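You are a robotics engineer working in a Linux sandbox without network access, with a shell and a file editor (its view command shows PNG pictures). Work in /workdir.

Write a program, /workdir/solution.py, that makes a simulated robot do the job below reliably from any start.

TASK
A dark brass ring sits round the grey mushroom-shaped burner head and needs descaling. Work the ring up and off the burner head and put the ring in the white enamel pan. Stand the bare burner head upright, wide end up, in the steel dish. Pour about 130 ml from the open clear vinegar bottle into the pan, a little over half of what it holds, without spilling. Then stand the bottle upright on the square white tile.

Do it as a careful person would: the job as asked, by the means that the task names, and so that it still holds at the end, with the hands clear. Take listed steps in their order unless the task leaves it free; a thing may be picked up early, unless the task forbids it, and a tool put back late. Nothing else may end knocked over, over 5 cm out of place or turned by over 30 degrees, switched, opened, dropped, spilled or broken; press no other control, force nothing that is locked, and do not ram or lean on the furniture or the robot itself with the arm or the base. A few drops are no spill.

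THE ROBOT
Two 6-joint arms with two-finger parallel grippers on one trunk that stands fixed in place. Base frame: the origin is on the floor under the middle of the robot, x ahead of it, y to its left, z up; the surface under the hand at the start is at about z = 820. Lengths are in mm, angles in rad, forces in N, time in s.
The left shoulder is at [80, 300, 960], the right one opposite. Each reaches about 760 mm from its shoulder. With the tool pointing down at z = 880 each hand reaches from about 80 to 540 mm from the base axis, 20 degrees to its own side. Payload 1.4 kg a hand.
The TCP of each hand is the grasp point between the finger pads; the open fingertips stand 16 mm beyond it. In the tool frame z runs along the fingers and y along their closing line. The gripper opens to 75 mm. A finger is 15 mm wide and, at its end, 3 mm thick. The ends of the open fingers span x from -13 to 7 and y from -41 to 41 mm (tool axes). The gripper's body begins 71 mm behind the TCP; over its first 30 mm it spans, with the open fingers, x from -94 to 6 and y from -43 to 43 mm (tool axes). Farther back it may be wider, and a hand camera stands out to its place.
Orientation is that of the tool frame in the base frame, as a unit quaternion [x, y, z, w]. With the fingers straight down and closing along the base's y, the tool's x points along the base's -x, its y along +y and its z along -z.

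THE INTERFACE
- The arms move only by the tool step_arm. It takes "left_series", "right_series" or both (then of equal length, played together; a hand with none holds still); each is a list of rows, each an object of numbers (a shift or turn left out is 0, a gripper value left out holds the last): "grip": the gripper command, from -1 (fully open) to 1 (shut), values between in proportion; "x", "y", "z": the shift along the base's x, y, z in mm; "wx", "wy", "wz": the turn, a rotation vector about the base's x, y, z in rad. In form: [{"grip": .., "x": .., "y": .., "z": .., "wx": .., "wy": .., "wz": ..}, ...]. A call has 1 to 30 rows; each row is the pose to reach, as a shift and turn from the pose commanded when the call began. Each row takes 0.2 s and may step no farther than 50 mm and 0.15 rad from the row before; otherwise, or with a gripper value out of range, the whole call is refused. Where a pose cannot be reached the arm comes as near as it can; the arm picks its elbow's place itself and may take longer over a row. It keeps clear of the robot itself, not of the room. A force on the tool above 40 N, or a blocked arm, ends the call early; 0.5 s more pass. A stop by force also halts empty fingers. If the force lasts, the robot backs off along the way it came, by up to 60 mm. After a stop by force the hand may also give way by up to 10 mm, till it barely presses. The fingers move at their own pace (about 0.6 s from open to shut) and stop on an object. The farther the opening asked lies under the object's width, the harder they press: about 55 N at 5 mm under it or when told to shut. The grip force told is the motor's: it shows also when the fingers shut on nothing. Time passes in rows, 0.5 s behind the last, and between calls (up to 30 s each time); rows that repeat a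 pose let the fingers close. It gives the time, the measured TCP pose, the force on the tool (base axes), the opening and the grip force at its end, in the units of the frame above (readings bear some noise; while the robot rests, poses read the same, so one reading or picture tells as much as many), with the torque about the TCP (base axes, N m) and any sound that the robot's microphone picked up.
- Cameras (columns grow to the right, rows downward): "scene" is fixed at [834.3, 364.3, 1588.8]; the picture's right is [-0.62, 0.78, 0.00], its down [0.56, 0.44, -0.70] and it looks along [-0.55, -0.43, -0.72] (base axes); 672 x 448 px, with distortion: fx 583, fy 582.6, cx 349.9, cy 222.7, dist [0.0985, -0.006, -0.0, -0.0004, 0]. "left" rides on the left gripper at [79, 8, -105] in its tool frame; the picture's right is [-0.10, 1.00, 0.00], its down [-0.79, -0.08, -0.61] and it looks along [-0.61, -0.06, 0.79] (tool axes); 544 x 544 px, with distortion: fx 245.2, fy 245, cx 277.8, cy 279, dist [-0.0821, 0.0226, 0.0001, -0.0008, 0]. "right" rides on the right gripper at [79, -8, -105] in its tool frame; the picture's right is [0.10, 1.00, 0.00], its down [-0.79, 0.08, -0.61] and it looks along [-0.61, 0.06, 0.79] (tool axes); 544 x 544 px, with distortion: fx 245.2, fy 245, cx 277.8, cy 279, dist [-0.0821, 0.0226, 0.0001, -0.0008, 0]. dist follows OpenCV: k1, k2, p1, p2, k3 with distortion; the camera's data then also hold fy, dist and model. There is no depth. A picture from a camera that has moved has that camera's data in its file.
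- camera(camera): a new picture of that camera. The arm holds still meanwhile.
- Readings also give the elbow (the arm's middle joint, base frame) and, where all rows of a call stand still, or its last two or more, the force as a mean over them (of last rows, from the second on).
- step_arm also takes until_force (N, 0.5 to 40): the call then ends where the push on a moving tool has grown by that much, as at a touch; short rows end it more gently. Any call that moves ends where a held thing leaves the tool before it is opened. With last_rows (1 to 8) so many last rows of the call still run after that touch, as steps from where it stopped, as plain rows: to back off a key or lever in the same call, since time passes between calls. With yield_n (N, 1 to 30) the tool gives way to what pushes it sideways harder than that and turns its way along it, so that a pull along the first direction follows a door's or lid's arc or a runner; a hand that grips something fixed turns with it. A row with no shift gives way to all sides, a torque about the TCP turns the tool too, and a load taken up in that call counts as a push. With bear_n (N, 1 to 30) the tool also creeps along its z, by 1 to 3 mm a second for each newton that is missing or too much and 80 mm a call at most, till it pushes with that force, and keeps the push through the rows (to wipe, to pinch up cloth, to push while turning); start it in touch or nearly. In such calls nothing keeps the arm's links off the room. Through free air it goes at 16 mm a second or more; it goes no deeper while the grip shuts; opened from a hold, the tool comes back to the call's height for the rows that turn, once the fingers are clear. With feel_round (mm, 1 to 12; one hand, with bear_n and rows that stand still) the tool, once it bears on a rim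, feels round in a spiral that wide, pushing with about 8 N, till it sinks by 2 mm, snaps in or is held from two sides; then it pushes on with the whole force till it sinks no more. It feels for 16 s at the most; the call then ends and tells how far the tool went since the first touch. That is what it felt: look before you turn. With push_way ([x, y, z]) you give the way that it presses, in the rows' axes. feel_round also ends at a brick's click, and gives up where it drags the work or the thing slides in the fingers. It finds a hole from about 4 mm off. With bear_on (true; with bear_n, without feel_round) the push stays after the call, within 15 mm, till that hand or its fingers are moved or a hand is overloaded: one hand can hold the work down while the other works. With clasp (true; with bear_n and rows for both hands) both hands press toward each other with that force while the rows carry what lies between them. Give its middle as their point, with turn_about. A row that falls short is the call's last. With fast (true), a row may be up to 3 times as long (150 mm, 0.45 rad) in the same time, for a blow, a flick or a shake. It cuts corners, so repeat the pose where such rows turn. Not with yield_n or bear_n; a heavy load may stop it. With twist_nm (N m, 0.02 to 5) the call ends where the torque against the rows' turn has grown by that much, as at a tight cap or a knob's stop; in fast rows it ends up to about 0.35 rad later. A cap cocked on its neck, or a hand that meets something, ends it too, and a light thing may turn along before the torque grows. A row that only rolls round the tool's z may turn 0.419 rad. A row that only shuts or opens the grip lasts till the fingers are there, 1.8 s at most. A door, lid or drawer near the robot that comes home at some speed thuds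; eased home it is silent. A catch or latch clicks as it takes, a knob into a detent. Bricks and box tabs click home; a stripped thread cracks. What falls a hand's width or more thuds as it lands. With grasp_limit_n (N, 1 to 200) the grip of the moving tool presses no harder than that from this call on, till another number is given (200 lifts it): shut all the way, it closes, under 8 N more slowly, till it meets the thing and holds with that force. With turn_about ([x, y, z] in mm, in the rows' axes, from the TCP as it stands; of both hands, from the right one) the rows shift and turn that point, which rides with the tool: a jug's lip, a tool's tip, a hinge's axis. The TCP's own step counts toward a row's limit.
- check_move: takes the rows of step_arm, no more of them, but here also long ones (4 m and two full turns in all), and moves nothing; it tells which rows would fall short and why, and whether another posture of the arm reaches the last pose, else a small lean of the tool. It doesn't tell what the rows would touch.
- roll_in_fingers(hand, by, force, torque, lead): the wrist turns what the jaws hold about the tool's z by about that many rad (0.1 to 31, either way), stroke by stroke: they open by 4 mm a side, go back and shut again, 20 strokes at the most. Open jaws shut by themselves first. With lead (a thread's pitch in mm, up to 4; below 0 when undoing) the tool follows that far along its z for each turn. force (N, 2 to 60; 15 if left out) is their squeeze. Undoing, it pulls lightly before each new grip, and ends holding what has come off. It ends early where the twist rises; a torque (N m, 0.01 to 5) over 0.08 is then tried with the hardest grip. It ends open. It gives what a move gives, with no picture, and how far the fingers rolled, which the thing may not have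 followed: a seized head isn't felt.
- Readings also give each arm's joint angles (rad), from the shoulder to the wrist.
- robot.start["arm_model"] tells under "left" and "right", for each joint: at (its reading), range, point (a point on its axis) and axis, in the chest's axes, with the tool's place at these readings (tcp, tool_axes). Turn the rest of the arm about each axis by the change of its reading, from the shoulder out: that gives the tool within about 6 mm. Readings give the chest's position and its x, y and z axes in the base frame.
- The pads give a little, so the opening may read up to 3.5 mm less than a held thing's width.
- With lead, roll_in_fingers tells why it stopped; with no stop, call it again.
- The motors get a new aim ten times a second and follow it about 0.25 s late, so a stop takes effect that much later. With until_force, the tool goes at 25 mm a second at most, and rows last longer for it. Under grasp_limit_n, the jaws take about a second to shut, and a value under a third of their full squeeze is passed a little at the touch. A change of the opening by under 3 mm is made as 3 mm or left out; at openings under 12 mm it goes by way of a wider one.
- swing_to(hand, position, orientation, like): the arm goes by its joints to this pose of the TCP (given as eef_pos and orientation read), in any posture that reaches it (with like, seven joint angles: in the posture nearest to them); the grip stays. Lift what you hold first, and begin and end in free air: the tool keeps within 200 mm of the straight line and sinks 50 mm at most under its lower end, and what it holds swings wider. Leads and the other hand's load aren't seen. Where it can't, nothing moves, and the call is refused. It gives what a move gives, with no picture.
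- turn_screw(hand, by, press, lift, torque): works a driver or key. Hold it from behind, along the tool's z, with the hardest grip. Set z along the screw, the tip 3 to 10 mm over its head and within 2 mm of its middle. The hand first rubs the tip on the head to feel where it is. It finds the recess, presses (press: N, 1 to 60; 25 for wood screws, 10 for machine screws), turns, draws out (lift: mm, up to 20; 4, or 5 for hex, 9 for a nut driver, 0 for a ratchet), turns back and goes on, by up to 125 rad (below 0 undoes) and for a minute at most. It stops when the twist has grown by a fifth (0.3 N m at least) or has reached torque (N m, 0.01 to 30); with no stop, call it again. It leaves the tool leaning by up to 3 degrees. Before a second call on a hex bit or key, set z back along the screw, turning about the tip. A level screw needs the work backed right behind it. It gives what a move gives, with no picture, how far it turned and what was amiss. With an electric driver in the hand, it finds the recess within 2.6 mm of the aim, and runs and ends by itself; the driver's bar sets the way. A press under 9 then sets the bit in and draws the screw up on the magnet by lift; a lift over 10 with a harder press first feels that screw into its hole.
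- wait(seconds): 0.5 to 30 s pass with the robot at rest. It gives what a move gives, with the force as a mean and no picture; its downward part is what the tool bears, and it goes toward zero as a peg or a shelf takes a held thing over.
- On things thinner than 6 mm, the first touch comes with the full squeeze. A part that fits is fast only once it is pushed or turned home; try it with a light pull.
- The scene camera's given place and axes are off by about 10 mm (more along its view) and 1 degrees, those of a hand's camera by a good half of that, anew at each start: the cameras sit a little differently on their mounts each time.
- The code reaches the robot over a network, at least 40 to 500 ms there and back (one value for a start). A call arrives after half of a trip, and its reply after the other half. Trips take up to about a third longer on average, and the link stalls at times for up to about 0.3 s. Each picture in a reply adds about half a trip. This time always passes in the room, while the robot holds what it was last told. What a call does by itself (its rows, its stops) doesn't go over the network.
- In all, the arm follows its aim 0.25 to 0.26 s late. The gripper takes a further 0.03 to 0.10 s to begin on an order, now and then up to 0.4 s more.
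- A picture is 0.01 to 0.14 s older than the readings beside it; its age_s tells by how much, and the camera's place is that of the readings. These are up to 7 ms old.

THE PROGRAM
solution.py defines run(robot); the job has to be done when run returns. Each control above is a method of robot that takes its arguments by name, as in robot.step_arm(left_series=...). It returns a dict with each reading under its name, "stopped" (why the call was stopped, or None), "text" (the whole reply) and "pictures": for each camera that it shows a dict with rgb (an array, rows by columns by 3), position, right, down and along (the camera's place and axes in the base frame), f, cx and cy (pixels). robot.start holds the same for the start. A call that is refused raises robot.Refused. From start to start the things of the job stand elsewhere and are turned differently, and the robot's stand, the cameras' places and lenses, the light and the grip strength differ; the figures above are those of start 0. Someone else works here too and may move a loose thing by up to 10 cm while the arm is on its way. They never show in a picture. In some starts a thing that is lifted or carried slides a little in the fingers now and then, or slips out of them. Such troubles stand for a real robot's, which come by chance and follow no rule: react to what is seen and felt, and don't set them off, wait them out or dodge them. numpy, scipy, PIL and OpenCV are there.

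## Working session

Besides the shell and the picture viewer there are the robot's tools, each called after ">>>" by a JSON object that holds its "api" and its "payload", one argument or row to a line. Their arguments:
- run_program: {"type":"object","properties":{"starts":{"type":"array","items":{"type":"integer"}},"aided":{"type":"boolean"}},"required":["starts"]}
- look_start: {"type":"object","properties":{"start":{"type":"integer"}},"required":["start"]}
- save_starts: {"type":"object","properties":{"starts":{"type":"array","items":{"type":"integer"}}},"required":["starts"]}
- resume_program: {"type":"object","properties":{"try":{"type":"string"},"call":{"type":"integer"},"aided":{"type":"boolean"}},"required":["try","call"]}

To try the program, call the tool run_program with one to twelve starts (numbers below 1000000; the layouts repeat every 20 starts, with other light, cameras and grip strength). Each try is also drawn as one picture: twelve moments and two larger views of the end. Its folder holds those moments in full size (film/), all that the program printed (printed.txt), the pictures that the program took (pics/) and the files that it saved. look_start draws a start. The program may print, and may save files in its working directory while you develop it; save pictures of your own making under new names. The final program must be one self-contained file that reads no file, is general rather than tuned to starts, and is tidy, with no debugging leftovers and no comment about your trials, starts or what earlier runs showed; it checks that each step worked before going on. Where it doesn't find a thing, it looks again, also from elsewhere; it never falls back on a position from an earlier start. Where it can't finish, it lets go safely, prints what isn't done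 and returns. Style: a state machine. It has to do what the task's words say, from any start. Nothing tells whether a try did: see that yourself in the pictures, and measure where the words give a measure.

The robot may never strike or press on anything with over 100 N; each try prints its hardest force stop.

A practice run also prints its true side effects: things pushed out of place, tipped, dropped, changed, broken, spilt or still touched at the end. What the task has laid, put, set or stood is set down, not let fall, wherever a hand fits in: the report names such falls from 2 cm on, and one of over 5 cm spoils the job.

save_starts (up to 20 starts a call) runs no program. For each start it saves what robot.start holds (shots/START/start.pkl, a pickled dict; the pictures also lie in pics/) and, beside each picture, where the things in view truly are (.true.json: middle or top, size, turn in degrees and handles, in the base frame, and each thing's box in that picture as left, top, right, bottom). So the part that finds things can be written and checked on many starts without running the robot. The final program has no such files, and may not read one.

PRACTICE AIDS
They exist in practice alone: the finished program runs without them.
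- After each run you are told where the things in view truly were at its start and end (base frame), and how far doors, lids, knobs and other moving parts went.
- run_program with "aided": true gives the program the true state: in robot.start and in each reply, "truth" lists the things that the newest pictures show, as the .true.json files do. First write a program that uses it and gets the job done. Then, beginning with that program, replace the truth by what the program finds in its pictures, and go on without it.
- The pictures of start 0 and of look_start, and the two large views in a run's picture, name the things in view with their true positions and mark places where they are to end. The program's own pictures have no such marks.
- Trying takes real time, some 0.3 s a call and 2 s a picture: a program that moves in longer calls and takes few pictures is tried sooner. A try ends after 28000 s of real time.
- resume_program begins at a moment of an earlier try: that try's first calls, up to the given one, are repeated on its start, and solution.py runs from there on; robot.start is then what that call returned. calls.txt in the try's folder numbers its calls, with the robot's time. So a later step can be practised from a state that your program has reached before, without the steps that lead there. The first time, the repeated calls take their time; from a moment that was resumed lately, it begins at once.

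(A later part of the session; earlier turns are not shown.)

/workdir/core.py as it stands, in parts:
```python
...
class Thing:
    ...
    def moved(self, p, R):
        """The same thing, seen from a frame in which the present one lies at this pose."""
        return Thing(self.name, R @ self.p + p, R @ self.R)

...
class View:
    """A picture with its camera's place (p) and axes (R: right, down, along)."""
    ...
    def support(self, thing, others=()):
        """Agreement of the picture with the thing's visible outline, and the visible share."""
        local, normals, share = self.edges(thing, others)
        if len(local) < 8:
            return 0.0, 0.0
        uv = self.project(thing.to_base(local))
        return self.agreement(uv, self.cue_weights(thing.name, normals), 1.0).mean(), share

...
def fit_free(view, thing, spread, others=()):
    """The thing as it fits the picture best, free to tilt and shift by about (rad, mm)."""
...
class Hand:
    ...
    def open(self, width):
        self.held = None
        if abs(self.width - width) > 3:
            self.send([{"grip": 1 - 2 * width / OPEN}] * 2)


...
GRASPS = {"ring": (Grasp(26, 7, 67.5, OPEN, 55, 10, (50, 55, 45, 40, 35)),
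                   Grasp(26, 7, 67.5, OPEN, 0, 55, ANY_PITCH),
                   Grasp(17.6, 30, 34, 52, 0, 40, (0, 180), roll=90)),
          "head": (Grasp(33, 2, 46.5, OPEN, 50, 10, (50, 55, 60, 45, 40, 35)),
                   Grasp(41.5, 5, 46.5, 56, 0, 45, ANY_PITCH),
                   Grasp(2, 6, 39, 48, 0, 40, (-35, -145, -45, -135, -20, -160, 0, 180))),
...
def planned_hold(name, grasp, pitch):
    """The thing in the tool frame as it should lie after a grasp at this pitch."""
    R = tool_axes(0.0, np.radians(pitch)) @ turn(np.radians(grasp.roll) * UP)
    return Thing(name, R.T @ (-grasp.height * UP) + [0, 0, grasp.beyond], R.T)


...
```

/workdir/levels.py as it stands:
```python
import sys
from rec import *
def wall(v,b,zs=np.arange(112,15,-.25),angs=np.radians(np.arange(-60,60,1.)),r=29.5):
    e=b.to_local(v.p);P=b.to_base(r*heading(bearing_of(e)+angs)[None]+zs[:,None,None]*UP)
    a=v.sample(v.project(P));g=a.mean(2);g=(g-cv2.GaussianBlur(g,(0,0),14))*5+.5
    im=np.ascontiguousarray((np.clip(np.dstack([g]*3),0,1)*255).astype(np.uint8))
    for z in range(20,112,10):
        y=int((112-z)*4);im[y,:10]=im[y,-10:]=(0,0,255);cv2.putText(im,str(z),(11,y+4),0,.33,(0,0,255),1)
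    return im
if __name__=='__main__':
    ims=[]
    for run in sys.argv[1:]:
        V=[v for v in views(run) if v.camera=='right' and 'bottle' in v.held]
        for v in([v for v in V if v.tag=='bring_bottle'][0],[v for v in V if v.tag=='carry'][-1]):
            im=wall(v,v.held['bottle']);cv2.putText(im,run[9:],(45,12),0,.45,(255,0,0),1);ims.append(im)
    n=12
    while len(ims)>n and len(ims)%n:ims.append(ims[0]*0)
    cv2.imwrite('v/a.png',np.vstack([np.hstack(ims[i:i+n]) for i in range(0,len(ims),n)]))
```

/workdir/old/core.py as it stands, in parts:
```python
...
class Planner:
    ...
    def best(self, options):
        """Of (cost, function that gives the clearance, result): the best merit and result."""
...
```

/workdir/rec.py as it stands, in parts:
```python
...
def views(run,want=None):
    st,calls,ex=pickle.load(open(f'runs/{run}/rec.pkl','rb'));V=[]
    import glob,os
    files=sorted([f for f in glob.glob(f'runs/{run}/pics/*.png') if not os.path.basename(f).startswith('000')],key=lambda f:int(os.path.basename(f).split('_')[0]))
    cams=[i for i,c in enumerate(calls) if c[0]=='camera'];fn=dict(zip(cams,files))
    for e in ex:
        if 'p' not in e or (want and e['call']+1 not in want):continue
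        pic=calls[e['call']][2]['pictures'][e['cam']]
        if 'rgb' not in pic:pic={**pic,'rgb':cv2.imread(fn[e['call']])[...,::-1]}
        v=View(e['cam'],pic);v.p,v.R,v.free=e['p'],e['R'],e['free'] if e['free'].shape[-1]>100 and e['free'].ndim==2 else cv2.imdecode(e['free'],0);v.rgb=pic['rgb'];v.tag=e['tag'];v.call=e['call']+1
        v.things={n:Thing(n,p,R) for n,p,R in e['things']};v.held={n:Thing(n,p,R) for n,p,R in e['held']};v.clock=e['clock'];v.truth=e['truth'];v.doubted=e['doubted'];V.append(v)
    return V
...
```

>>> {"api": "run_program", "payload": {
  "starts": [50,51,52,53,54,55,56,57,58,59,60,61]
}}

```text
start 50: the program ran to its end; ended at 281 s after 162 calls; force stops 0; side effects: none; picture: runs/018_start50/film.png
truly, at the start (base frame, mm): brass collar middle [500.0, 0.0, 837.0], turned -90.0 degrees; enamel soaking pan middle [630.0, 10.0, 848.0], turned -90.0 degrees; stove burner head middle [500.0, 0.0, 845.0], turned -90.0 degrees; steel parts dish middle [489.0, 186.0, 841.0], turned -95.0 degrees; vinegar bottle middle [601.0, -164.0, 907.0], turned -94.0 degrees; glue drip tile middle [422.0, -264.0, 823.0], turned -31.0 degrees; vinegar bottle cap middle [560.0, -250.0, 827.0], turned -90.0 degrees; vice jaw middle [418.0, 480.0, 890.0], slid to 0.0 (shut 0.0, open 80.0); vice screw bar middle [343.0, 480.0, 866.0], turned to 0.0 degrees (shut 0.0, open 200.0); filler cap middle [713.0, -353.0, 968.0], turned -90.0 degrees; half-inch spanner middle [742.0, 170.0, 823.0], turned 1.0 degrees; three-eighths spanner middle [742.0, 120.0, 823.0], turned -6.0 degrees; pressure lantern middle [790.0, -350.0, 1052.0], turned -90.0 degrees; plywood work stand middle [800.0, -369.0, 852.0], turned -84.0 degrees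; looped generator tube middle [780.0, -354.0, 1069.0], turned -90.0 degrees; fuel valve wheel middle [804.0, -426.0, 989.0], turned to 0.0 degrees (shut 0.0, open 180.0)
truly, at the end (base frame, mm): brass collar middle [631.0, 10.0, 841.0], turned -43.0 degrees; enamel soaking pan middle [630.0, 10.0, 848.0], turned -90.0 degrees; stove burner head middle [487.0, 187.0, 859.0], turned -92.0 degrees; steel parts dish middle [489.0, 186.0, 841.0], turned -95.0 degrees; vinegar bottle middle [427.0, -266.0, 913.0], turned -119.0 degrees; glue drip tile middle [422.0, -264.0, 823.0], turned -31.0 degrees; vinegar bottle cap middle [560.0, -250.0, 827.0], turned -90.0 degrees; vice jaw middle [418.0, 480.0, 890.0], slid to 0.0 (shut 0.0, open 80.0); vice screw bar middle [343.0, 480.0, 866.0], turned to 0.0 degrees (shut 0.0, open 200.0); filler cap middle [713.0, -353.0, 968.0], turned -90.0 degrees; looped generator tube middle [780.0, -354.0, 1069.0], turned -90.0 degrees; generator jam nut middle [792.0, -356.0, 1023.0], turned to 0.0 degrees (shut 0.0, open 1440.0); lantern mantle middle [801.0, -326.0, 1089.0], turned -90.0 degrees; half-inch spanner middle [742.0, 170.0, 823.0], turned 1.0 degrees
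truly, parts that move: vice jaw slides from 0 (shut) to 80 (open) mm: 0 at the start, 0 to 0 on the way, 0 at the end; vice screw bar turns from 0 (shut) to 200 (open) degrees: 0 at the start, 0 to 0 on the way, 0 at the end; fuel valve wheel turns from 0 (shut) to 180 (open) degrees: 0 at the start, 0 to 0 on the way, 0 at the end; lantern bail turns from 0 (shut) to 160 (open) degrees: -0 at the start, -0 to -0 on the way, -0 at the end; generator jam nut turns from 0 (shut) to 1440 (open) degrees: 0 at the start, 0 to 0 on the way, 0 at the end; left mantle holder turns from 0 (shut) to 8 (open) degrees: 0 at the start, 0 to 0 on the way, 0 at the end
lift: stopped in row 9 (left hand): the held thing left the tool; the commanded pose is now the measured one
About 138 ml have been poured.

start 51: the program ran to its end; ended at 187 s after 141 calls; force stops 0; side effects: none; picture: runs/018_start51/film.png
truly, at the start (base frame, mm): brass collar middle [450.0, 0.0, 837.0], turned -90.0 degrees; enamel soaking pan middle [580.0, 10.0, 848.0], turned -90.0 degrees; stove burner head middle [450.0, 0.0, 845.0], turned -90.0 degrees; steel parts dish middle [451.0, 207.0, 841.0], turned 169.0 degrees; vinegar bottle middle [573.0, -129.0, 907.0], turned 132.0 degrees; glue drip tile middle [375.0, -160.0, 823.0], turned -64.0 degrees; vinegar bottle cap middle [510.0, -250.0, 827.0], turned -90.0 degrees; vice jaw middle [368.0, 480.0, 890.0], slid to 0.0 (shut 0.0, open 80.0); half-inch spanner middle [692.0, 170.0, 823.0], turned 1.0 degrees; three-eighths spanner middle [692.0, 120.0, 823.0], turned -6.0 degrees; pressure lantern middle [740.0, -350.0, 1052.0], turned -90.0 degrees; plywood work stand middle [750.0, -369.0, 852.0], turned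 -84.0 degrees; fuel valve wheel middle [754.0, -426.0, 989.0], turned to 0.0 degrees (shut 0.0, open 180.0); lantern bail middle [770.0, -392.0, 1003.0], turned to -0.0 degrees (shut 0.0, open 160.0); hard foam pad middle [780.0, -128.0, 840.0], turned -90.0 degrees; hood nut middle [831.0, -222.0, 890.0], turned -90.0 degrees
truly, at the end (base frame, mm): brass collar middle [582.0, 10.0, 841.0], turned -78.0 degrees; enamel soaking pan middle [580.0, 10.0, 848.0], turned -90.0 degrees; stove burner head middle [451.0, 207.0, 859.0], turned -95.0 degrees; steel parts dish middle [451.0, 207.0, 841.0], turned 169.0 degrees; vinegar bottle middle [376.0, -159.0, 913.0], turned 113.0 degrees; glue drip tile middle [375.0, -160.0, 823.0], turned -64.0 degrees; vinegar bottle cap middle [510.0, -250.0, 827.0], turned -90.0 degrees; vice jaw middle [368.0, 480.0, 890.0], slid to 0.0 (shut 0.0, open 80.0); vice screw bar middle [293.0, 480.0, 866.0], turned to 0.0 degrees (shut 0.0, open 200.0); filler cap middle [663.0, -353.0, 968.0], turned -90.0 degrees; looped generator tube middle [730.0, -354.0, 1069.0], turned -90.0 degrees; lantern mantle middle [751.0, -326.0, 1089.0], turned -90.0 degrees; generator jam nut middle [742.0, -356.0, 1023.0], turned to 0.0 degrees (shut 0.0, open 1440.0); left mantle holder middle [751.0, -328.0, 1112.0], turned to 0.0 degrees (shut 0.0, open 8.0); half-inch spanner middle [692.0, 170.0, 823.0], turned 1.0 degrees; lantern mantle middle [751.0, -369.0, 1088.0], turned -90.0 degrees
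truly, parts that move: vice jaw slides from 0 (shut) to 80 (open) mm: 0 at the start, 0 to 0 on the way, 0 at the end; fuel valve wheel turns from 0 (shut) to 180 (open) degrees: 0 at the start, 0 to 0 on the way, 0 at the end; lantern bail turns from 0 (shut) to 160 (open) degrees: -0 at the start, -0 to -0 on the way, -0 at the end; vice screw bar turns from 0 (shut) to 200 (open) degrees: 0 at the start, 0 to 0 on the way, 0 at the end; generator jam nut turns from 0 (shut) to 1440 (open) degrees: 0 at the start, 0 to 0 on the way, 0 at the end; left mantle holder turns from 0 (shut) to 8 (open) degrees: 0 at the start, 0 to 0 on the way, 0 at the end
About 134 ml have been poured.

start 52: the program ran to its end; ended at 261 s after 190 calls; force stops 0; side effects: none; picture: runs/018_start52/film.png
truly, at the start (base frame, mm): brass collar middle [450.0, 0.0, 837.0], turned -90.0 degrees; enamel soaking pan middle [580.0, 10.0, 848.0], turned -90.0 degrees; stove burner head middle [450.0, 0.0, 845.0], turned -90.0 degrees; steel parts dish middle [480.0, 199.0, 841.0], turned -104.0 degrees; vinegar bottle middle [523.0, -168.0, 907.0], turned -87.0 degrees; glue drip tile middle [367.0, -210.0, 823.0], turned -172.0 degrees; vinegar bottle cap middle [510.0, -250.0, 827.0], turned -90.0 degrees; vice jaw middle [368.0, 480.0, 890.0], slid to 0.0 (shut 0.0, open 80.0); vice screw bar middle [293.0, 480.0, 866.0], turned to 0.0 degrees (shut 0.0, open 200.0); filler cap middle [663.0, -353.0, 968.0], turned -90.0 degrees; half-inch spanner middle [692.0, 170.0, 823.0], turned 1.0 degrees; three-eighths spanner middle [692.0, 120.0, 823.0], turned -6.0 degrees; pressure lantern middle [740.0, -350.0, 1052.0], turned -90.0 degrees; plywood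 work stand middle [750.0, -369.0, 852.0], turned -84.0 degrees; fuel valve wheel middle [754.0, -426.0, 989.0], turned to 0.0 degrees (shut 0.0, open 180.0); lantern bail middle [770.0, -392.0, 1003.0], turned to -0.0 degrees (shut 0.0, open 160.0)
truly, at the end (base frame, mm): brass collar middle [581.0, 9.0, 841.0], turned -86.0 degrees; enamel soaking pan middle [580.0, 10.0, 848.0], turned -90.0 degrees; stove burner head middle [482.0, 200.0, 859.0], turned -77.0 degrees; steel parts dish middle [480.0, 199.0, 841.0], turned -104.0 degrees; vinegar bottle middle [377.0, -207.0, 913.0], turned -106.0 degrees; glue drip tile middle [367.0, -210.0, 823.0], turned -172.0 degrees; vinegar bottle cap middle [510.0, -250.0, 827.0], turned -90.0 degrees; vice jaw middle [368.0, 480.0, 890.0], slid to 0.0 (shut 0.0, open 80.0); vice screw bar middle [293.0, 480.0, 866.0], turned to 0.0 degrees (shut 0.0, open 200.0); filler cap middle [663.0, -353.0, 968.0], turned -90.0 degrees; looped generator tube middle [730.0, -354.0, 1069.0], turned -90.0 degrees; lantern mantle middle [751.0, -326.0, 1089.0], turned -90.0 degrees; generator jam nut middle [742.0, -356.0, 1023.0], turned to 0.0 degrees (shut 0.0, open 1440.0); left mantle holder middle [751.0, -328.0, 1112.0], turned to 0.0 degrees (shut 0.0, open 8.0); half-inch spanner middle [692.0, 170.0, 823.0], turned 1.0 degrees; lantern mantle middle [751.0, -369.0, 1088.0], turned -90.0 degrees
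truly, parts that move: vice jaw slides from 0 (shut) to 80 (open) mm: 0 at the start, 0 to 0 on the way, 0 at the end; vice screw bar turns from 0 (shut) to 200 (open) degrees: 0 at the start, 0 to 0 on the way, 0 at the end; fuel valve wheel turns from 0 (shut) to 180 (open) degrees: 0 at the start, 0 to 0 on the way, 0 at the end; lantern bail turns from 0 (shut) to 160 (open) degrees: -0 at the start, -0 to -0 on the way, -0 at the end; generator jam nut turns from 0 (shut) to 1440 (open) degrees: 0 at the start, 0 to 0 on the way, 0 at the end; right mantle holder turns from 0 (shut) to 8 (open) degrees: -0 at the start, -0 to -0 on the way, -0 at the end; left mantle holder turns from 0 (shut) to 8 (open) degrees: 0 at the start, 0 to 0 on the way, 0 at the end
carry: stopped in row 8 (left hand): the held thing left the tool; the commanded pose is now the measured one
About 126 ml have been poured.

start 53: the program ran to its end; ended at 245 s after 179 calls; force stops 0; side effects: none; picture: runs/018_start53/film.png
truly, at the start (base frame, mm): brass collar middle [550.0, -50.0, 837.0], turned -90.0 degrees; enamel soaking pan middle [680.0, -40.0, 848.0], turned -90.0 degrees; stove burner head middle [550.0, -50.0, 845.0], turned -90.0 degrees; steel parts dish middle [545.0, 155.0, 841.0], turned 156.0 degrees; vinegar bottle middle [621.0, -176.0, 907.0], turned 77.0 degrees; glue drip tile middle [490.0, -277.0, 823.0], turned -55.0 degrees; vice screw bar middle [393.0, 430.0, 866.0], turned to 0.0 degrees (shut 0.0, open 200.0); vice jaw middle [468.0, 430.0, 890.0], slid to 0.0 (shut 0.0, open 80.0); vinegar bottle cap middle [610.0, -300.0, 827.0], turned -90.0 degrees; filler cap middle [763.0, -403.0, 968.0], turned -90.0 degrees
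truly, at the end (base frame, mm): brass collar middle [680.0, -41.0, 841.0], turned -86.0 degrees; enamel soaking pan middle [680.0, -40.0, 848.0], turned -90.0 degrees; stove burner head middle [545.0, 156.0, 859.0], turned -103.0 degrees; steel parts dish middle [545.0, 155.0, 841.0], turned 156.0 degrees; vinegar bottle middle [498.0, -277.0, 913.0], turned 58.0 degrees; glue drip tile middle [490.0, -277.0, 823.0], turned -55.0 degrees; vice screw bar middle [393.0, 430.0, 866.0], turned to 0.0 degrees (shut 0.0, open 200.0); vice jaw middle [468.0, 430.0, 890.0], slid to 0.0 (shut 0.0, open 80.0); vinegar bottle cap middle [610.0, -300.0, 827.0], turned -90.0 degrees; filler cap middle [763.0, -403.0, 968.0], turned -90.0 degrees
truly, parts that move: vice screw bar turns from 0 (shut) to 200 (open) degrees: 0 at the start, 0 to 0 on the way, 0 at the end; vice jaw slides from 0 (shut) to 80 (open) mm: 0 at the start, 0 to 0 on the way, 0 at the end; generator jam nut turns from 0 (shut) to 1440 (open) degrees: 0 at the start, 0 to 0 on the way, 0 at the end; left mantle holder turns from 0 (shut) to 8 (open) degrees: 0 at the start, 0 to 0 on the way, 0 at the end; lantern bail turns from 0 (shut) to 160 (open) degrees: -0 at the start, -0 to -0 on the way, -0 at the end; fuel valve wheel turns from 0 (shut) to 180 (open) degrees: 0 at the start, 0 to 0 on the way, 0 at the end
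lift: stopped in row 9 (left hand): the held thing left the tool; the commanded pose is now the measured one
About 134 ml have been poured.

start 54: the program ran to its end; ended at 247 s after 158 calls; force stops 0; side effects: none; picture: runs/018_start54/film.png
truly, at the start (base frame, mm): brass collar middle [500.0, -50.0, 837.0], turned -90.0 degrees; enamel soaking pan middle [630.0, -40.0, 848.0], turned -90.0 degrees; stove burner head middle [500.0, -50.0, 845.0], turned -90.0 degrees; steel parts dish middle [452.0, 137.0, 841.0], turned -175.0 degrees; vinegar bottle middle [601.0, -232.0, 907.0], turned -88.0 degrees; glue drip tile middle [441.0, -198.0, 823.0], turned -146.0 degrees; vice jaw middle [418.0, 430.0, 890.0], slid to 0.0 (shut 0.0, open 80.0); vinegar bottle cap middle [560.0, -300.0, 827.0], turned -90.0 degrees; vice screw bar middle [343.0, 430.0, 866.0], turned to 0.0 degrees (shut 0.0, open 200.0); half-inch spanner middle [742.0, 120.0, 823.0], turned 1.0 degrees; three-eighths spanner middle [742.0, 70.0, 823.0], turned -6.0 degrees; filler cap middle [713.0, -403.0, 968.0], turned -90.0 degrees; steel stove plate middle [900.0, 280.0, 824.0], turned -96.0 degrees; pressure lantern middle [790.0, -400.0, 1052.0], turned -90.0 degrees; plywood work stand middle [800.0, -419.0, 852.0], turned -84.0 degrees; hard foam pad middle [830.0, -178.0, 840.0], turned -90.0 degrees
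truly, at the end (base frame, mm): brass collar middle [632.0, -41.0, 841.0], turned -95.0 degrees; enamel soaking pan middle [630.0, -40.0, 848.0], turned -90.0 degrees; stove burner head middle [449.0, 136.0, 859.0], turned -62.0 degrees; steel parts dish middle [452.0, 137.0, 841.0], turned -175.0 degrees; vinegar bottle middle [442.0, -199.0, 913.0], turned -83.0 degrees; glue drip tile middle [441.0, -198.0, 823.0], turned -146.0 degrees; vice jaw middle [418.0, 430.0, 890.0], slid to 0.0 (shut 0.0, open 80.0); vice screw bar middle [343.0, 430.0, 866.0], turned to 0.0 degrees (shut 0.0, open 200.0); vinegar bottle cap middle [560.0, -300.0, 827.0], turned -90.0 degrees; filler cap middle [713.0, -403.0, 968.0], turned -90.0 degrees; half-inch spanner middle [742.0, 120.0, 823.0], turned 1.0 degrees
truly, parts that move: vice jaw slides from 0 (shut) to 80 (open) mm: 0 at the start, 0 to 0 on the way, 0 at the end; vice screw bar turns from 0 (shut) to 200 (open) degrees: 0 at the start, 0 to 0 on the way, 0 at the end; generator jam nut turns from 0 (shut) to 1440 (open) degrees: 0 at the start, 0 to 0 on the way, 0 at the end; left mantle holder turns from 0 (shut) to 8 (open) degrees: 0 at the start, 0 to 0 on the way, 0 at the end; lantern bail turns from 0 (shut) to 160 (open) degrees: -0 at the start, -0 to -0 on the way, -0 at the end
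About 138 ml have been poured.

start 55: the program ran to its end; ended at 201 s after 142 calls; force stops 0; side effects: none; picture: runs/018_start55/film.png
truly, at the start (base frame, mm): brass collar middle [500.0, -100.0, 837.0], turned -90.0 degrees; enamel soaking pan middle [630.0, -90.0, 848.0], turned -90.0 degrees; stove burner head middle [500.0, -100.0, 845.0], turned -90.0 degrees; steel parts dish middle [440.0, 97.0, 841.0], turned 79.0 degrees; vinegar bottle middle [612.0, -230.0, 907.0], turned -2.0 degrees; glue drip tile middle [461.0, -323.0, 823.0], turned 74.0 degrees; vice jaw middle [418.0, 380.0, 890.0], slid to 0.0 (shut 0.0, open 80.0); vice screw bar middle [343.0, 380.0, 866.0], turned to 0.0 degrees (shut 0.0, open 200.0); vinegar bottle cap middle [560.0, -350.0, 827.0], turned -90.0 degrees; filler cap middle [713.0, -453.0, 968.0], turned -90.0 degrees; half-inch spanner middle [742.0, 70.0, 823.0], turned 1.0 degrees; three-eighths spanner middle [742.0, 20.0, 823.0], turned -6.0 degrees; hard foam pad middle [830.0, -228.0, 840.0], turned -90.0 degrees; pressure lantern middle [790.0, -450.0, 1052.0], turned -90.0 degrees; plywood work stand middle [800.0, -469.0, 852.0], turned -84.0 degrees
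truly, at the end (base frame, mm): brass collar middle [630.0, -93.0, 841.0], turned -91.0 degrees; enamel soaking pan middle [630.0, -90.0, 848.0], turned -90.0 degrees; stove burner head middle [437.0, 91.0, 859.0], turned -68.0 degrees; steel parts dish middle [440.0, 97.0, 841.0], turned 79.0 degrees; vinegar bottle middle [466.0, -325.0, 913.0], turned -9.0 degrees; glue drip tile middle [461.0, -323.0, 823.0], turned 74.0 degrees; vice jaw middle [418.0, 380.0, 890.0], slid to 0.0 (shut 0.0, open 80.0); vice screw bar middle [343.0, 380.0, 866.0], turned to 0.0 degrees (shut 0.0, open 200.0); vinegar bottle cap middle [560.0, -350.0, 827.0], turned -90.0 degrees; filler cap middle [713.0, -453.0, 968.0], turned -90.0 degrees
truly, parts that move: vice jaw slides from 0 (shut) to 80 (open) mm: 0 at the start, 0 to 0 on the way, 0 at the end; vice screw bar turns from 0 (shut) to 200 (open) degrees: 0 at the start, 0 to 0 on the way, 0 at the end; generator jam nut turns from 0 (shut) to 1440 (open) degrees: 0 at the start, 0 to 0 on the way, 0 at the end; left mantle holder turns from 0 (shut) to 8 (open) degrees: 0 at the start, 0 to 0 on the way, 0 at the end; lantern bail turns from 0 (shut) to 160 (open) degrees: -0 at the start, -0 to -0 on the way, -0 at the end; fuel valve wheel turns from 0 (shut) to 180 (open) degrees: 0 at the start, 0 to 0 on the way, 0 at the end
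About 129 ml have been poured.

start 56: the program ran to its end; ended at 213 s after 162 calls; force stops 0; side effects: none; picture: runs/018_start56/film.png
truly, at the start (base frame, mm): brass collar middle [500.0, 0.0, 837.0], turned -90.0 degrees; enamel soaking pan middle [630.0, 10.0, 848.0], turned -90.0 degrees; stove burner head middle [500.0, 0.0, 845.0], turned -90.0 degrees; steel parts dish middle [442.0, 188.0, 841.0], turned 105.0 degrees; vinegar bottle middle [569.0, -167.0, 907.0], turned 141.0 degrees; glue drip tile middle [418.0, -162.0, 823.0], turned 154.0 degrees; vinegar bottle cap middle [560.0, -250.0, 827.0], turned -90.0 degrees; vice jaw middle [418.0, 480.0, 890.0], slid to 0.0 (shut 0.0, open 80.0); vice screw bar middle [343.0, 480.0, 866.0], turned to 0.0 degrees (shut 0.0, open 200.0); filler cap middle [713.0, -353.0, 968.0], turned -90.0 degrees; half-inch spanner middle [742.0, 170.0, 823.0], turned 1.0 degrees; three-eighths spanner middle [742.0, 120.0, 823.0], turned -6.0 degrees; pressure lantern middle [790.0, -350.0, 1052.0], turned -90.0 degrees; plywood work stand middle [800.0, -369.0, 852.0], turned -84.0 degrees; fuel valve wheel middle [804.0, -426.0, 989.0], turned to 0.0 degrees (shut 0.0, open 180.0); lantern bail middle [820.0, -392.0, 1003.0], turned to -0.0 degrees (shut 0.0, open 160.0)
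truly, at the end (base frame, mm): brass collar middle [632.0, 11.0, 841.0], turned -105.0 degrees; enamel soaking pan middle [630.0, 10.0, 848.0], turned -90.0 degrees; stove burner head middle [443.0, 189.0, 859.0], turned -93.0 degrees; steel parts dish middle [442.0, 188.0, 841.0], turned 105.0 degrees; vinegar bottle middle [417.0, -163.0, 913.0], turned 147.0 degrees; glue drip tile middle [418.0, -162.0, 823.0], turned 154.0 degrees; vinegar bottle cap middle [560.0, -250.0, 827.0], turned -90.0 degrees; vice jaw middle [418.0, 480.0, 890.0], slid to 0.0 (shut 0.0, open 80.0); vice screw bar middle [343.0, 480.0, 866.0], turned to 0.0 degrees (shut 0.0, open 200.0); filler cap middle [713.0, -353.0, 968.0], turned -90.0 degrees; looped generator tube middle [780.0, -354.0, 1069.0], turned -90.0 degrees; half-inch spanner middle [742.0, 170.0, 823.0], turned 1.0 degrees
truly, parts that move: vice jaw slides from 0 (shut) to 80 (open) mm: 0 at the start, 0 to 0 on the way, 0 at the end; vice screw bar turns from 0 (shut) to 200 (open) degrees: 0 at the start, 0 to 0 on the way, 0 at the end; fuel valve wheel turns from 0 (shut) to 180 (open) degrees: 0 at the start, 0 to 0 on the way, 0 at the end; lantern bail turns from 0 (shut) to 160 (open) degrees: -0 at the start, -0 to -0 on the way, -0 at the end; generator jam nut turns from 0 (shut) to 1440 (open) degrees: 0 at the start, 0 to 0 on the way, 0 at the end; left mantle holder turns from 0 (shut) to 8 (open) degrees: 0 at the start, 0 to 0 on the way, 0 at the end
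About 129 ml have been poured.

start 57: the program ran to its end; ended at 232 s after 146 calls; force stops 0; side effects: none; picture: runs/018_start57/film.png
truly, at the start (base frame, mm): brass collar middle [500.0, -50.0, 837.0], turned -90.0 degrees; enamel soaking pan middle [630.0, -40.0, 848.0], turned -90.0 degrees; stove burner head middle [500.0, -50.0, 845.0], turned -90.0 degrees; steel parts dish middle [531.0, 151.0, 841.0], turned -72.0 degrees; vinegar bottle middle [599.0, -168.0, 907.0], turned 2.0 degrees; glue drip tile middle [443.0, -183.0, 823.0], turned -115.0 degrees; vice jaw middle [418.0, 430.0, 890.0], slid to 0.0 (shut 0.0, open 80.0); vinegar bottle cap middle [560.0, -300.0, 827.0], turned -90.0 degrees; vice screw bar middle [343.0, 430.0, 866.0], turned to 0.0 degrees (shut 0.0, open 200.0); half-inch spanner middle [742.0, 120.0, 823.0], turned 1.0 degrees; three-eighths spanner middle [742.0, 70.0, 823.0], turned -6.0 degrees; filler cap middle [713.0, -403.0, 968.0], turned -90.0 degrees; steel stove plate middle [900.0, 280.0, 824.0], turned -96.0 degrees; pressure lantern middle [790.0, -400.0, 1052.0], turned -90.0 degrees; plywood work stand middle [800.0, -419.0, 852.0], turned -84.0 degrees; hard foam pad middle [830.0, -178.0, 840.0], turned -90.0 degrees
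truly, at the end (base frame, mm): brass collar middle [631.0, -41.0, 841.0], turned -92.0 degrees; enamel soaking pan middle [630.0, -40.0, 848.0], turned -90.0 degrees; stove burner head middle [533.0, 151.0, 859.0], turned -100.0 degrees; steel parts dish middle [531.0, 151.0, 841.0], turned -72.0 degrees; vinegar bottle middle [444.0, -186.0, 913.0], turned 10.0 degrees; glue drip tile middle [443.0, -183.0, 823.0], turned -115.0 degrees; vice jaw middle [418.0, 430.0, 890.0], slid to 0.0 (shut 0.0, open 80.0); vice screw bar middle [343.0, 430.0, 866.0], turned to 0.0 degrees (shut 0.0, open 200.0); vinegar bottle cap middle [560.0, -300.0, 827.0], turned -90.0 degrees; filler cap middle [713.0, -403.0, 968.0], turned -90.0 degrees
truly, parts that move: vice jaw slides from 0 (shut) to 80 (open) mm: 0 at the start, 0 to 0 on the way, 0 at the end; vice screw bar turns from 0 (shut) to 200 (open) degrees: 0 at the start, 0 to 0 on the way, 0 at the end; generator jam nut turns from 0 (shut) to 1440 (open) degrees: 0 at the start, 0 to 0 on the way, 0 at the end; left mantle holder turns from 0 (shut) to 8 (open) degrees: 0 at the start, 0 to 0 on the way, 0 at the end
About 127 ml have been poured.

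start 58: the program ran to its end; ended at 247 s after 160 calls; force stops 0; side effects: none; picture: runs/018_start58/film.png
truly, at the start (base frame, mm): brass collar middle [550.0, -100.0, 837.0], turned -90.0 degrees; enamel soaking pan middle [680.0, -90.0, 848.0], turned -90.0 degrees; stove burner head middle [550.0, -100.0, 845.0], turned -90.0 degrees; steel parts dish middle [491.0, 64.0, 841.0], turned -2.0 degrees; vinegar bottle middle [628.0, -286.0, 907.0], turned 101.0 degrees; glue drip tile middle [463.0, -303.0, 823.0], turned 79.0 degrees; vice screw bar middle [393.0, 380.0, 866.0], turned to 0.0 degrees (shut 0.0, open 200.0); vice jaw middle [468.0, 380.0, 890.0], slid to 0.0 (shut 0.0, open 80.0); vinegar bottle cap middle [610.0, -350.0, 827.0], turned -90.0 degrees; filler cap middle [763.0, -453.0, 968.0], turned -90.0 degrees
truly, at the end (base frame, mm): brass collar middle [681.0, -93.0, 841.0], turned -1.0 degrees; enamel soaking pan middle [680.0, -90.0, 848.0], turned -90.0 degrees; stove burner head middle [493.0, 67.0, 859.0], turned -74.0 degrees; steel parts dish middle [491.0, 64.0, 841.0], turned -2.0 degrees; vinegar bottle middle [466.0, -304.0, 913.0], turned 99.0 degrees; glue drip tile middle [463.0, -303.0, 823.0], turned 79.0 degrees; vice screw bar middle [393.0, 380.0, 866.0], turned to 0.0 degrees (shut 0.0, open 200.0); vice jaw middle [468.0, 380.0, 890.0], slid to 0.0 (shut 0.0, open 80.0); vinegar bottle cap middle [610.0, -350.0, 827.0], turned -90.0 degrees
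truly, parts that move: vice screw bar turns from 0 (shut) to 200 (open) degrees: 0 at the start, 0 to 0 on the way, 0 at the end; vice jaw slides from 0 (shut) to 80 (open) mm: 0 at the start, 0 to 0 on the way, 0 at the end; generator jam nut turns from 0 (shut) to 1440 (open) degrees: 0 at the start, 0 to 0 on the way, 0 at the end; left mantle holder turns from 0 (shut) to 8 (open) degrees: 0 at the start, 0 to 0 on the way, 0 at the end
lift: stopped in row 7 (right hand): the held thing left the tool; the commanded pose is now the measured one
About 135 ml have been poured.

start 59: the program ran to its end; ended at 188 s after 144 calls; force stops 0; side effects: none; picture: runs/018_start59/film.png
truly, at the start (base frame, mm): brass collar middle [450.0, -50.0, 837.0], turned -90.0 degrees; enamel soaking pan middle [580.0, -40.0, 848.0], turned -90.0 degrees; stove burner head middle [450.0, -50.0, 845.0], turned -90.0 degrees; steel parts dish middle [449.0, 160.0, 841.0], turned 113.0 degrees; vinegar bottle middle [504.0, -201.0, 907.0], turned -11.0 degrees; glue drip tile middle [384.0, -264.0, 823.0], turned 63.0 degrees; vinegar bottle cap middle [510.0, -300.0, 827.0], turned -90.0 degrees; vice jaw middle [368.0, 430.0, 890.0], slid to 0.0 (shut 0.0, open 80.0); vice screw bar middle [293.0, 430.0, 866.0], turned to 0.0 degrees (shut 0.0, open 200.0); half-inch spanner middle [692.0, 120.0, 823.0], turned 1.0 degrees; filler cap middle [663.0, -403.0, 968.0], turned -90.0 degrees; three-eighths spanner middle [692.0, 70.0, 823.0], turned -6.0 degrees; steel stove plate middle [850.0, 280.0, 824.0], turned -96.0 degrees; pressure lantern middle [740.0, -400.0, 1052.0], turned -90.0 degrees; plywood work stand middle [750.0, -419.0, 852.0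], turned -84.0 degrees; hard foam pad middle [780.0, -178.0, 840.0], turned -90.0 degrees
truly, at the end (base frame, mm): brass collar middle [582.0, -41.0, 841.0], turned -84.0 degrees; enamel soaking pan middle [580.0, -40.0, 848.0], turned -90.0 degrees; stove burner head middle [451.0, 164.0, 859.0], turned -62.0 degrees; steel parts dish middle [449.0, 160.0, 841.0], turned 113.0 degrees; vinegar bottle middle [386.0, -263.0, 913.0], turned -46.0 degrees; glue drip tile middle [384.0, -264.0, 823.0], turned 62.0 degrees; vice jaw middle [368.0, 430.0, 890.0], slid to 0.0 (shut 0.0, open 80.0); vinegar bottle cap middle [510.0, -300.0, 827.0], turned -90.0 degrees; vice screw bar middle [293.0, 430.0, 866.0], turned to 0.0 degrees (shut 0.0, open 200.0); filler cap middle [663.0, -403.0, 968.0], turned -90.0 degrees; half-inch spanner middle [692.0, 120.0, 823.0], turned 1.0 degrees; looped generator tube middle [730.0, -404.0, 1069.0], turned -90.0 degrees; lantern mantle middle [751.0, -376.0, 1089.0], turned -90.0 degrees; left mantle holder middle [751.0, -378.0, 1112.0], turned to 0.0 degrees (shut 0.0, open 8.0); generator jam nut middle [742.0, -406.0, 1023.0], turned to 0.0 degrees (shut 0.0, open 1440.0); three-eighths spanner middle [692.0, 70.0, 823.0], turned -6.0 degrees
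truly, parts that move: vice jaw slides from 0 (shut) to 80 (open) mm: 0 at the start, 0 to 0 on the way, 0 at the end; vice screw bar turns from 0 (shut) to 200 (open) degrees: 0 at the start, 0 to 0 on the way, 0 at the end; fuel valve wheel turns from 0 (shut) to 180 (open) degrees: 0 at the start, 0 to 0 on the way, 0 at the end; left mantle holder turns from 0 (shut) to 8 (open) degrees: 0 at the start, 0 to 0 on the way, 0 at the end; generator jam nut turns from 0 (shut) to 1440 (open) degrees: 0 at the start, 0 to 0 on the way, 0 at the end
About 132 ml have been poured.

start 60: the program ran to its end; ended at 193 s after 141 calls; force stops 0; side effects: none; picture: runs/018_start60/film.png
truly, at the start (base frame, mm): brass collar middle [500.0, 0.0, 837.0], turned -90.0 degrees; enamel soaking pan middle [630.0, 10.0, 848.0], turned -90.0 degrees; stove burner head middle [500.0, 0.0, 845.0], turned -90.0 degrees; steel parts dish middle [464.0, 202.0, 841.0], turned -96.0 degrees; vinegar bottle middle [452.0, -110.0, 907.0], turned -109.0 degrees; glue drip tile middle [443.0, -213.0, 823.0], turned -93.0 degrees; vinegar bottle cap middle [560.0, -250.0, 827.0], turned -90.0 degrees; vice jaw middle [418.0, 480.0, 890.0], slid to 0.0 (shut 0.0, open 80.0); vice screw bar middle [343.0, 480.0, 866.0], turned to 0.0 degrees (shut 0.0, open 200.0); filler cap middle [713.0, -353.0, 968.0], turned -90.0 degrees; pressure lantern middle [790.0, -350.0, 1052.0], turned -90.0 degrees; plywood work stand middle [800.0, -369.0, 852.0], turned -84.0 degrees; lantern bail middle [820.0, -392.0, 1003.0], turned to -0.0 degrees (shut 0.0, open 160.0)
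truly, at the end (base frame, mm): brass collar middle [631.0, 12.0, 841.0], turned -102.0 degrees; enamel soaking pan middle [630.0, 10.0, 848.0], turned -90.0 degrees; stove burner head middle [461.0, 202.0, 859.0], turned -90.0 degrees; steel parts dish middle [464.0, 202.0, 841.0], turned -96.0 degrees; vinegar bottle middle [449.0, -215.0, 913.0], turned -132.0 degrees; glue drip tile middle [443.0, -213.0, 823.0], turned -93.0 degrees; vinegar bottle cap middle [560.0, -250.0, 827.0], turned -90.0 degrees; vice jaw middle [418.0, 480.0, 890.0], slid to 0.0 (shut 0.0, open 80.0); vice screw bar middle [343.0, 480.0, 866.0], turned to 0.0 degrees (shut 0.0, open 200.0); filler cap middle [713.0, -353.0, 968.0], turned -90.0 degrees; looped generator tube middle [780.0, -354.0, 1069.0], turned -90.0 degrees; lantern mantle middle [801.0, -326.0, 1089.0], turned -90.0 degrees; generator jam nut middle [792.0, -356.0, 1023.0], turned to 0.0 degrees (shut 0.0, open 1440.0); left mantle holder middle [801.0, -328.0, 1112.0], turned to 0.0 degrees (shut 0.0, open 8.0); half-inch spanner middle [742.0, 170.0, 823.0], turned 1.0 degrees
truly, parts that move: vice jaw slides from 0 (shut) to 80 (open) mm: 0 at the start, 0 to 0 on the way, 0 at the end; vice screw bar turns from 0 (shut) to 200 (open) degrees: 0 at the start, 0 to 0 on the way, 0 at the end; lantern bail turns from 0 (shut) to 160 (open) degrees: -0 at the start, -0 to -0 on the way, -0 at the end; generator jam nut turns from 0 (shut) to 1440 (open) degrees: 0 at the start, 0 to 0 on the way, 0 at the end; left mantle holder turns from 0 (shut) to 8 (open) degrees: 0 at the start, 0 to 0 on the way, 0 at the end; fuel valve wheel turns from 0 (shut) to 180 (open) degrees: 0 at the start, 0 to 0 on the way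, 0 at the end
About 128 ml have been poured.

start 61: the program ran to its end; ended at 199 s after 147 calls; force stops 0; side effects: none; picture: runs/018_start61/film.png
truly, at the start (base frame, mm): brass collar middle [500.0, 0.0, 837.0], turned -90.0 degrees; enamel soaking pan middle [630.0, 10.0, 848.0], turned -90.0 degrees; stove burner head middle [500.0, 0.0, 845.0], turned -90.0 degrees; steel parts dish middle [564.0, 201.0, 841.0], turned 173.0 degrees; vinegar bottle middle [571.0, -153.0, 907.0], turned 160.0 degrees; glue drip tile middle [453.0, -113.0, 823.0], turned 99.0 degrees; vice jaw middle [418.0, 480.0, 890.0], slid to 0.0 (shut 0.0, open 80.0); vinegar bottle cap middle [560.0, -250.0, 827.0], turned -90.0 degrees; vice screw bar middle [343.0, 480.0, 866.0], turned to 0.0 degrees (shut 0.0, open 200.0); half-inch spanner middle [742.0, 170.0, 823.0], turned 1.0 degrees; three-eighths spanner middle [742.0, 120.0, 823.0], turned -6.0 degrees; pressure lantern middle [790.0, -350.0, 1052.0], turned -90.0 degrees; plywood work stand middle [800.0, -369.0, 852.0], turned -84.0 degrees; lantern bail middle [820.0, -392.0, 1003.0], turned to -0.0 degrees (shut 0.0, open 160.0)
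truly, at the end (base frame, mm): brass collar middle [632.0, 9.0, 841.0], turned -101.0 degrees; enamel soaking pan middle [630.0, 10.0, 848.0], turned -90.0 degrees; stove burner head middle [565.0, 203.0, 859.0], turned -88.0 degrees; steel parts dish middle [564.0, 201.0, 841.0], turned 173.0 degrees; vinegar bottle middle [451.0, -114.0, 913.0], turned 170.0 degrees; glue drip tile middle [453.0, -113.0, 823.0], turned 99.0 degrees; vinegar bottle cap middle [560.0, -250.0, 827.0], turned -90.0 degrees; vice jaw middle [418.0, 480.0, 890.0], slid to 0.0 (shut 0.0, open 80.0); vice screw bar middle [343.0, 480.0, 866.0], turned to 0.0 degrees (shut 0.0, open 200.0); filler cap middle [713.0, -353.0, 968.0], turned -90.0 degrees; looped generator tube middle [780.0, -354.0, 1069.0], turned -90.0 degrees
truly, parts that move: vice jaw slides from 0 (shut) to 80 (open) mm: 0 at the start, 0 to 0 on the way, 0 at the end; vice screw bar turns from 0 (shut) to 200 (open) degrees: 0 at the start, 0 to 0 on the way, 0 at the end; lantern bail turns from 0 (shut) to 160 (open) degrees: -0 at the start, -0 to -0 on the way, -0 at the end; generator jam nut turns from 0 (shut) to 1440 (open) degrees: 0 at the start, 0 to 0 on the way, 0 at the end; left mantle holder turns from 0 (shut) to 8 (open) degrees: 0 at the start, 0 to 0 on the way, 0 at the end
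About 137 ml have been poured.
```

```bash
cd /workdir; ls runs/018_start50 runs/018_start50/pics | head -30; cat runs/018_start50/pics/$(ls runs/018_start50/pics | grep right.json | tail -1); tail -70 runs/018_start50/calls.txt | cut -c1-140
```

```text
runs/018_start50:
calls.txt
film
film.png
pics
printed.txt
solution.py

runs/018_start50/pics:
000_left.json
000_left.png
000_right.json
000_right.png
000_scene.json
000_scene.png
004_scene.json
004_scene.png
005_scene.json
005_scene.png
006_left.json
006_left.png
007_right.json
007_right.png
010_scene.json
010_scene.png
011_right.json
011_right.png
012_left.json
012_left.png
014_scene.json
{"position": [266.4, -282.5, 1098.4], "right": [-0.5489, 0.8311, -0.0896], "down": [0.1697, 0.2157, 0.9616], "along": [0.8185, 0.5126, -0.2594], "f": 245.2, "cx": 277.8, "cy": 279.0, "fy": 245.0, "dist": [-0.0821, 0.0226, 0.0001, -0.0008, 0], "model": "radial", "age_s": 0.085}93 159.6 s camera
94 160.2 s camera
95 160.8 s camera
96 164.1 s step_arm
97 164.4 s camera
98 165.0 s camera
99 165.6 s camera
100 169.2 s step_arm
101 169.5 s camera
102 170.1 s camera
103 170.7 s camera
104 172.8 s step_arm
105 173.2 s camera
106 173.8 s camera
107 174.3 s camera
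108 177.9 s step_arm
109 179.4 s step_arm
110 182.3 s step_arm
111 182.7 s camera
112 183.2 s camera
113 183.8 s camera
114 188.4 s step_arm
115 188.8 s camera
116 189.3 s camera
117 189.9 s camera
118 197.3 s step_arm
119 200.5 s step_arm
120 200.9 s camera
121 201.4 s camera
122 202.0 s camera
123 203.0 s camera
124 206.2 s step_arm
125 208.6 s wait
126 208.9 s camera
127 212.1 s step_arm
128 214.5 s wait
129 214.9 s camera
130 218.1 s step_arm
131 222.4 s wait
132 222.8 s camera
133 225.2 s step_arm
134 229.5 s wait
135 229.9 s camera
136 231.7 s step_arm
137 236.0 s wait
138 236.4 s camera
139 238.2 s step_arm
140 242.5 s wait
141 242.9 s camera
142 246.7 s step_arm
143 249.6 s step_arm
144 255.5 s step_arm
145 255.8 s camera
146 256.4 s camera
147 257.0 s camera
148 262.8 s step_arm
149 263.2 s camera
150 263.8 s camera
151 264.4 s camera
152 266.4 s step_arm
153 268.3 s step_arm
154 270.2 s step_arm
155 273.1 s step_arm
156 273.5 s camera
157 274.1 s camera
158 274.6 s camera
159 278.9 s step_arm
160 279.3 s camera
161 279.9 s camera
162 280.4 s camera
```

View /workdir/runs/018_start52/film.png

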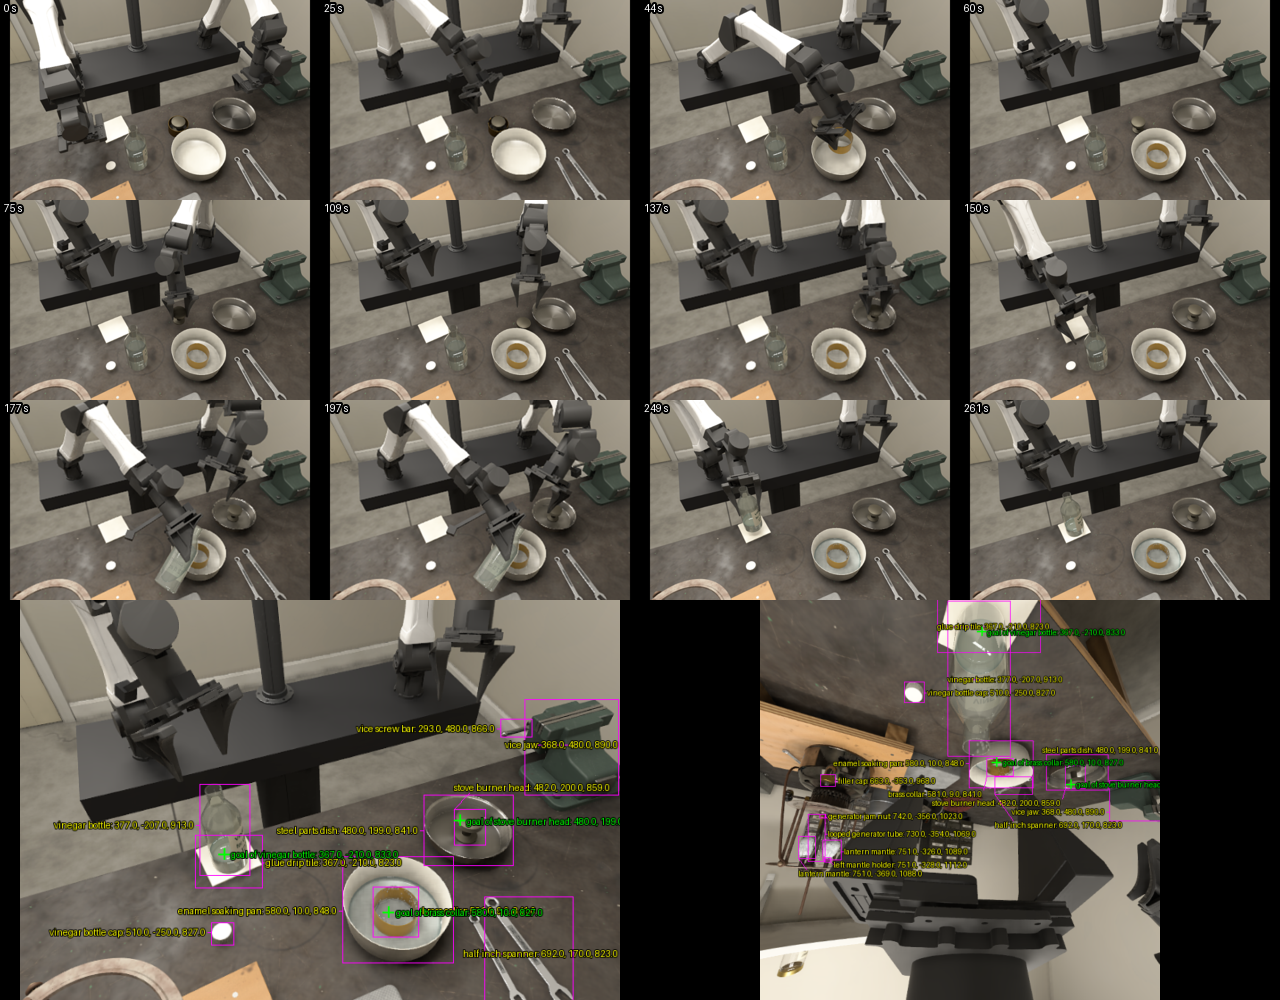

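```bash
cd /workdir; cat > levels2.py <<'EOF'
"""bottle level before/after from a plain run's pics -> v/a.png"""
import sys,glob,json,os
from core import *
from levels import wall
Rm=Rotation.from_matrix(np.array([[0.10,1.0,0.0],[-0.79,0.08,-0.61],[-0.61,0.06,0.79]]).T).as_matrix();pm=np.array([79.,-8,-105])
def load(f):
    j=json.load(open(f[:-4]+'.json'));j['rgb']=cv2.imread(f)[...,::-1];v=View('right',j)
    R=v.R@Rm.T;p=v.p-R@pm;best=None
    for pitch in(20,15,10):
        b=planned_hold('bottle',GRASPS['bottle'][0],pitch).moved(p,R)
        b=fit_free(v,fit_free(v,b,(0.05,6.)),(0.02,3.));s=v.support(b)[0]
        if best is None or s>best[0]:best=s,b
    return v,best[1],best[0]
def pick(run):
    calls=[l.split() for l in open(f'runs/{run}/calls.txt') if l[0].isdigit()]
    cams=[int(c[0]) for c in calls if c[-1]=='camera'];w=[int(c[0]) for c in calls if c[-1]=='wait'][0]
    files=sorted([f for f in glob.glob(f'runs/{run}/pics/*.png') if not os.path.basename(f).startswith('000')],key=lambda f:int(os.path.basename(f).split('_')[0]))
    assert len(files)==len(cams)
    R=[(c,f) for c,f in zip(cams,files) if f.endswith('right.png')]
    return [f for c,f in R if c<w][-2],R[-3][1]
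if __name__=='__main__':
    ims=[]
    for run in sys.argv[1:]:
        for f in pick(run):
            v,b,s=load(f);im=wall(v,b,zs=np.arange(112,15,-.25),angs=np.radians(np.arange(-68,68,1.)));cv2.putText(im,run[9:]+' %.2f'%s,(45,12),0,.45,(255,0,0),1);ims.append(im)
    n=12
    while len(ims)>n and len(ims)%n:ims.append(ims[0]*0)
    cv2.imwrite('v/a.png',np.vstack([np.hstack(ims[i:i+n]) for i in range(0,len(ims),n)]))
EOF
python levels2.py $(ls runs | grep ^018) && echo ok
```

```text
ok
```

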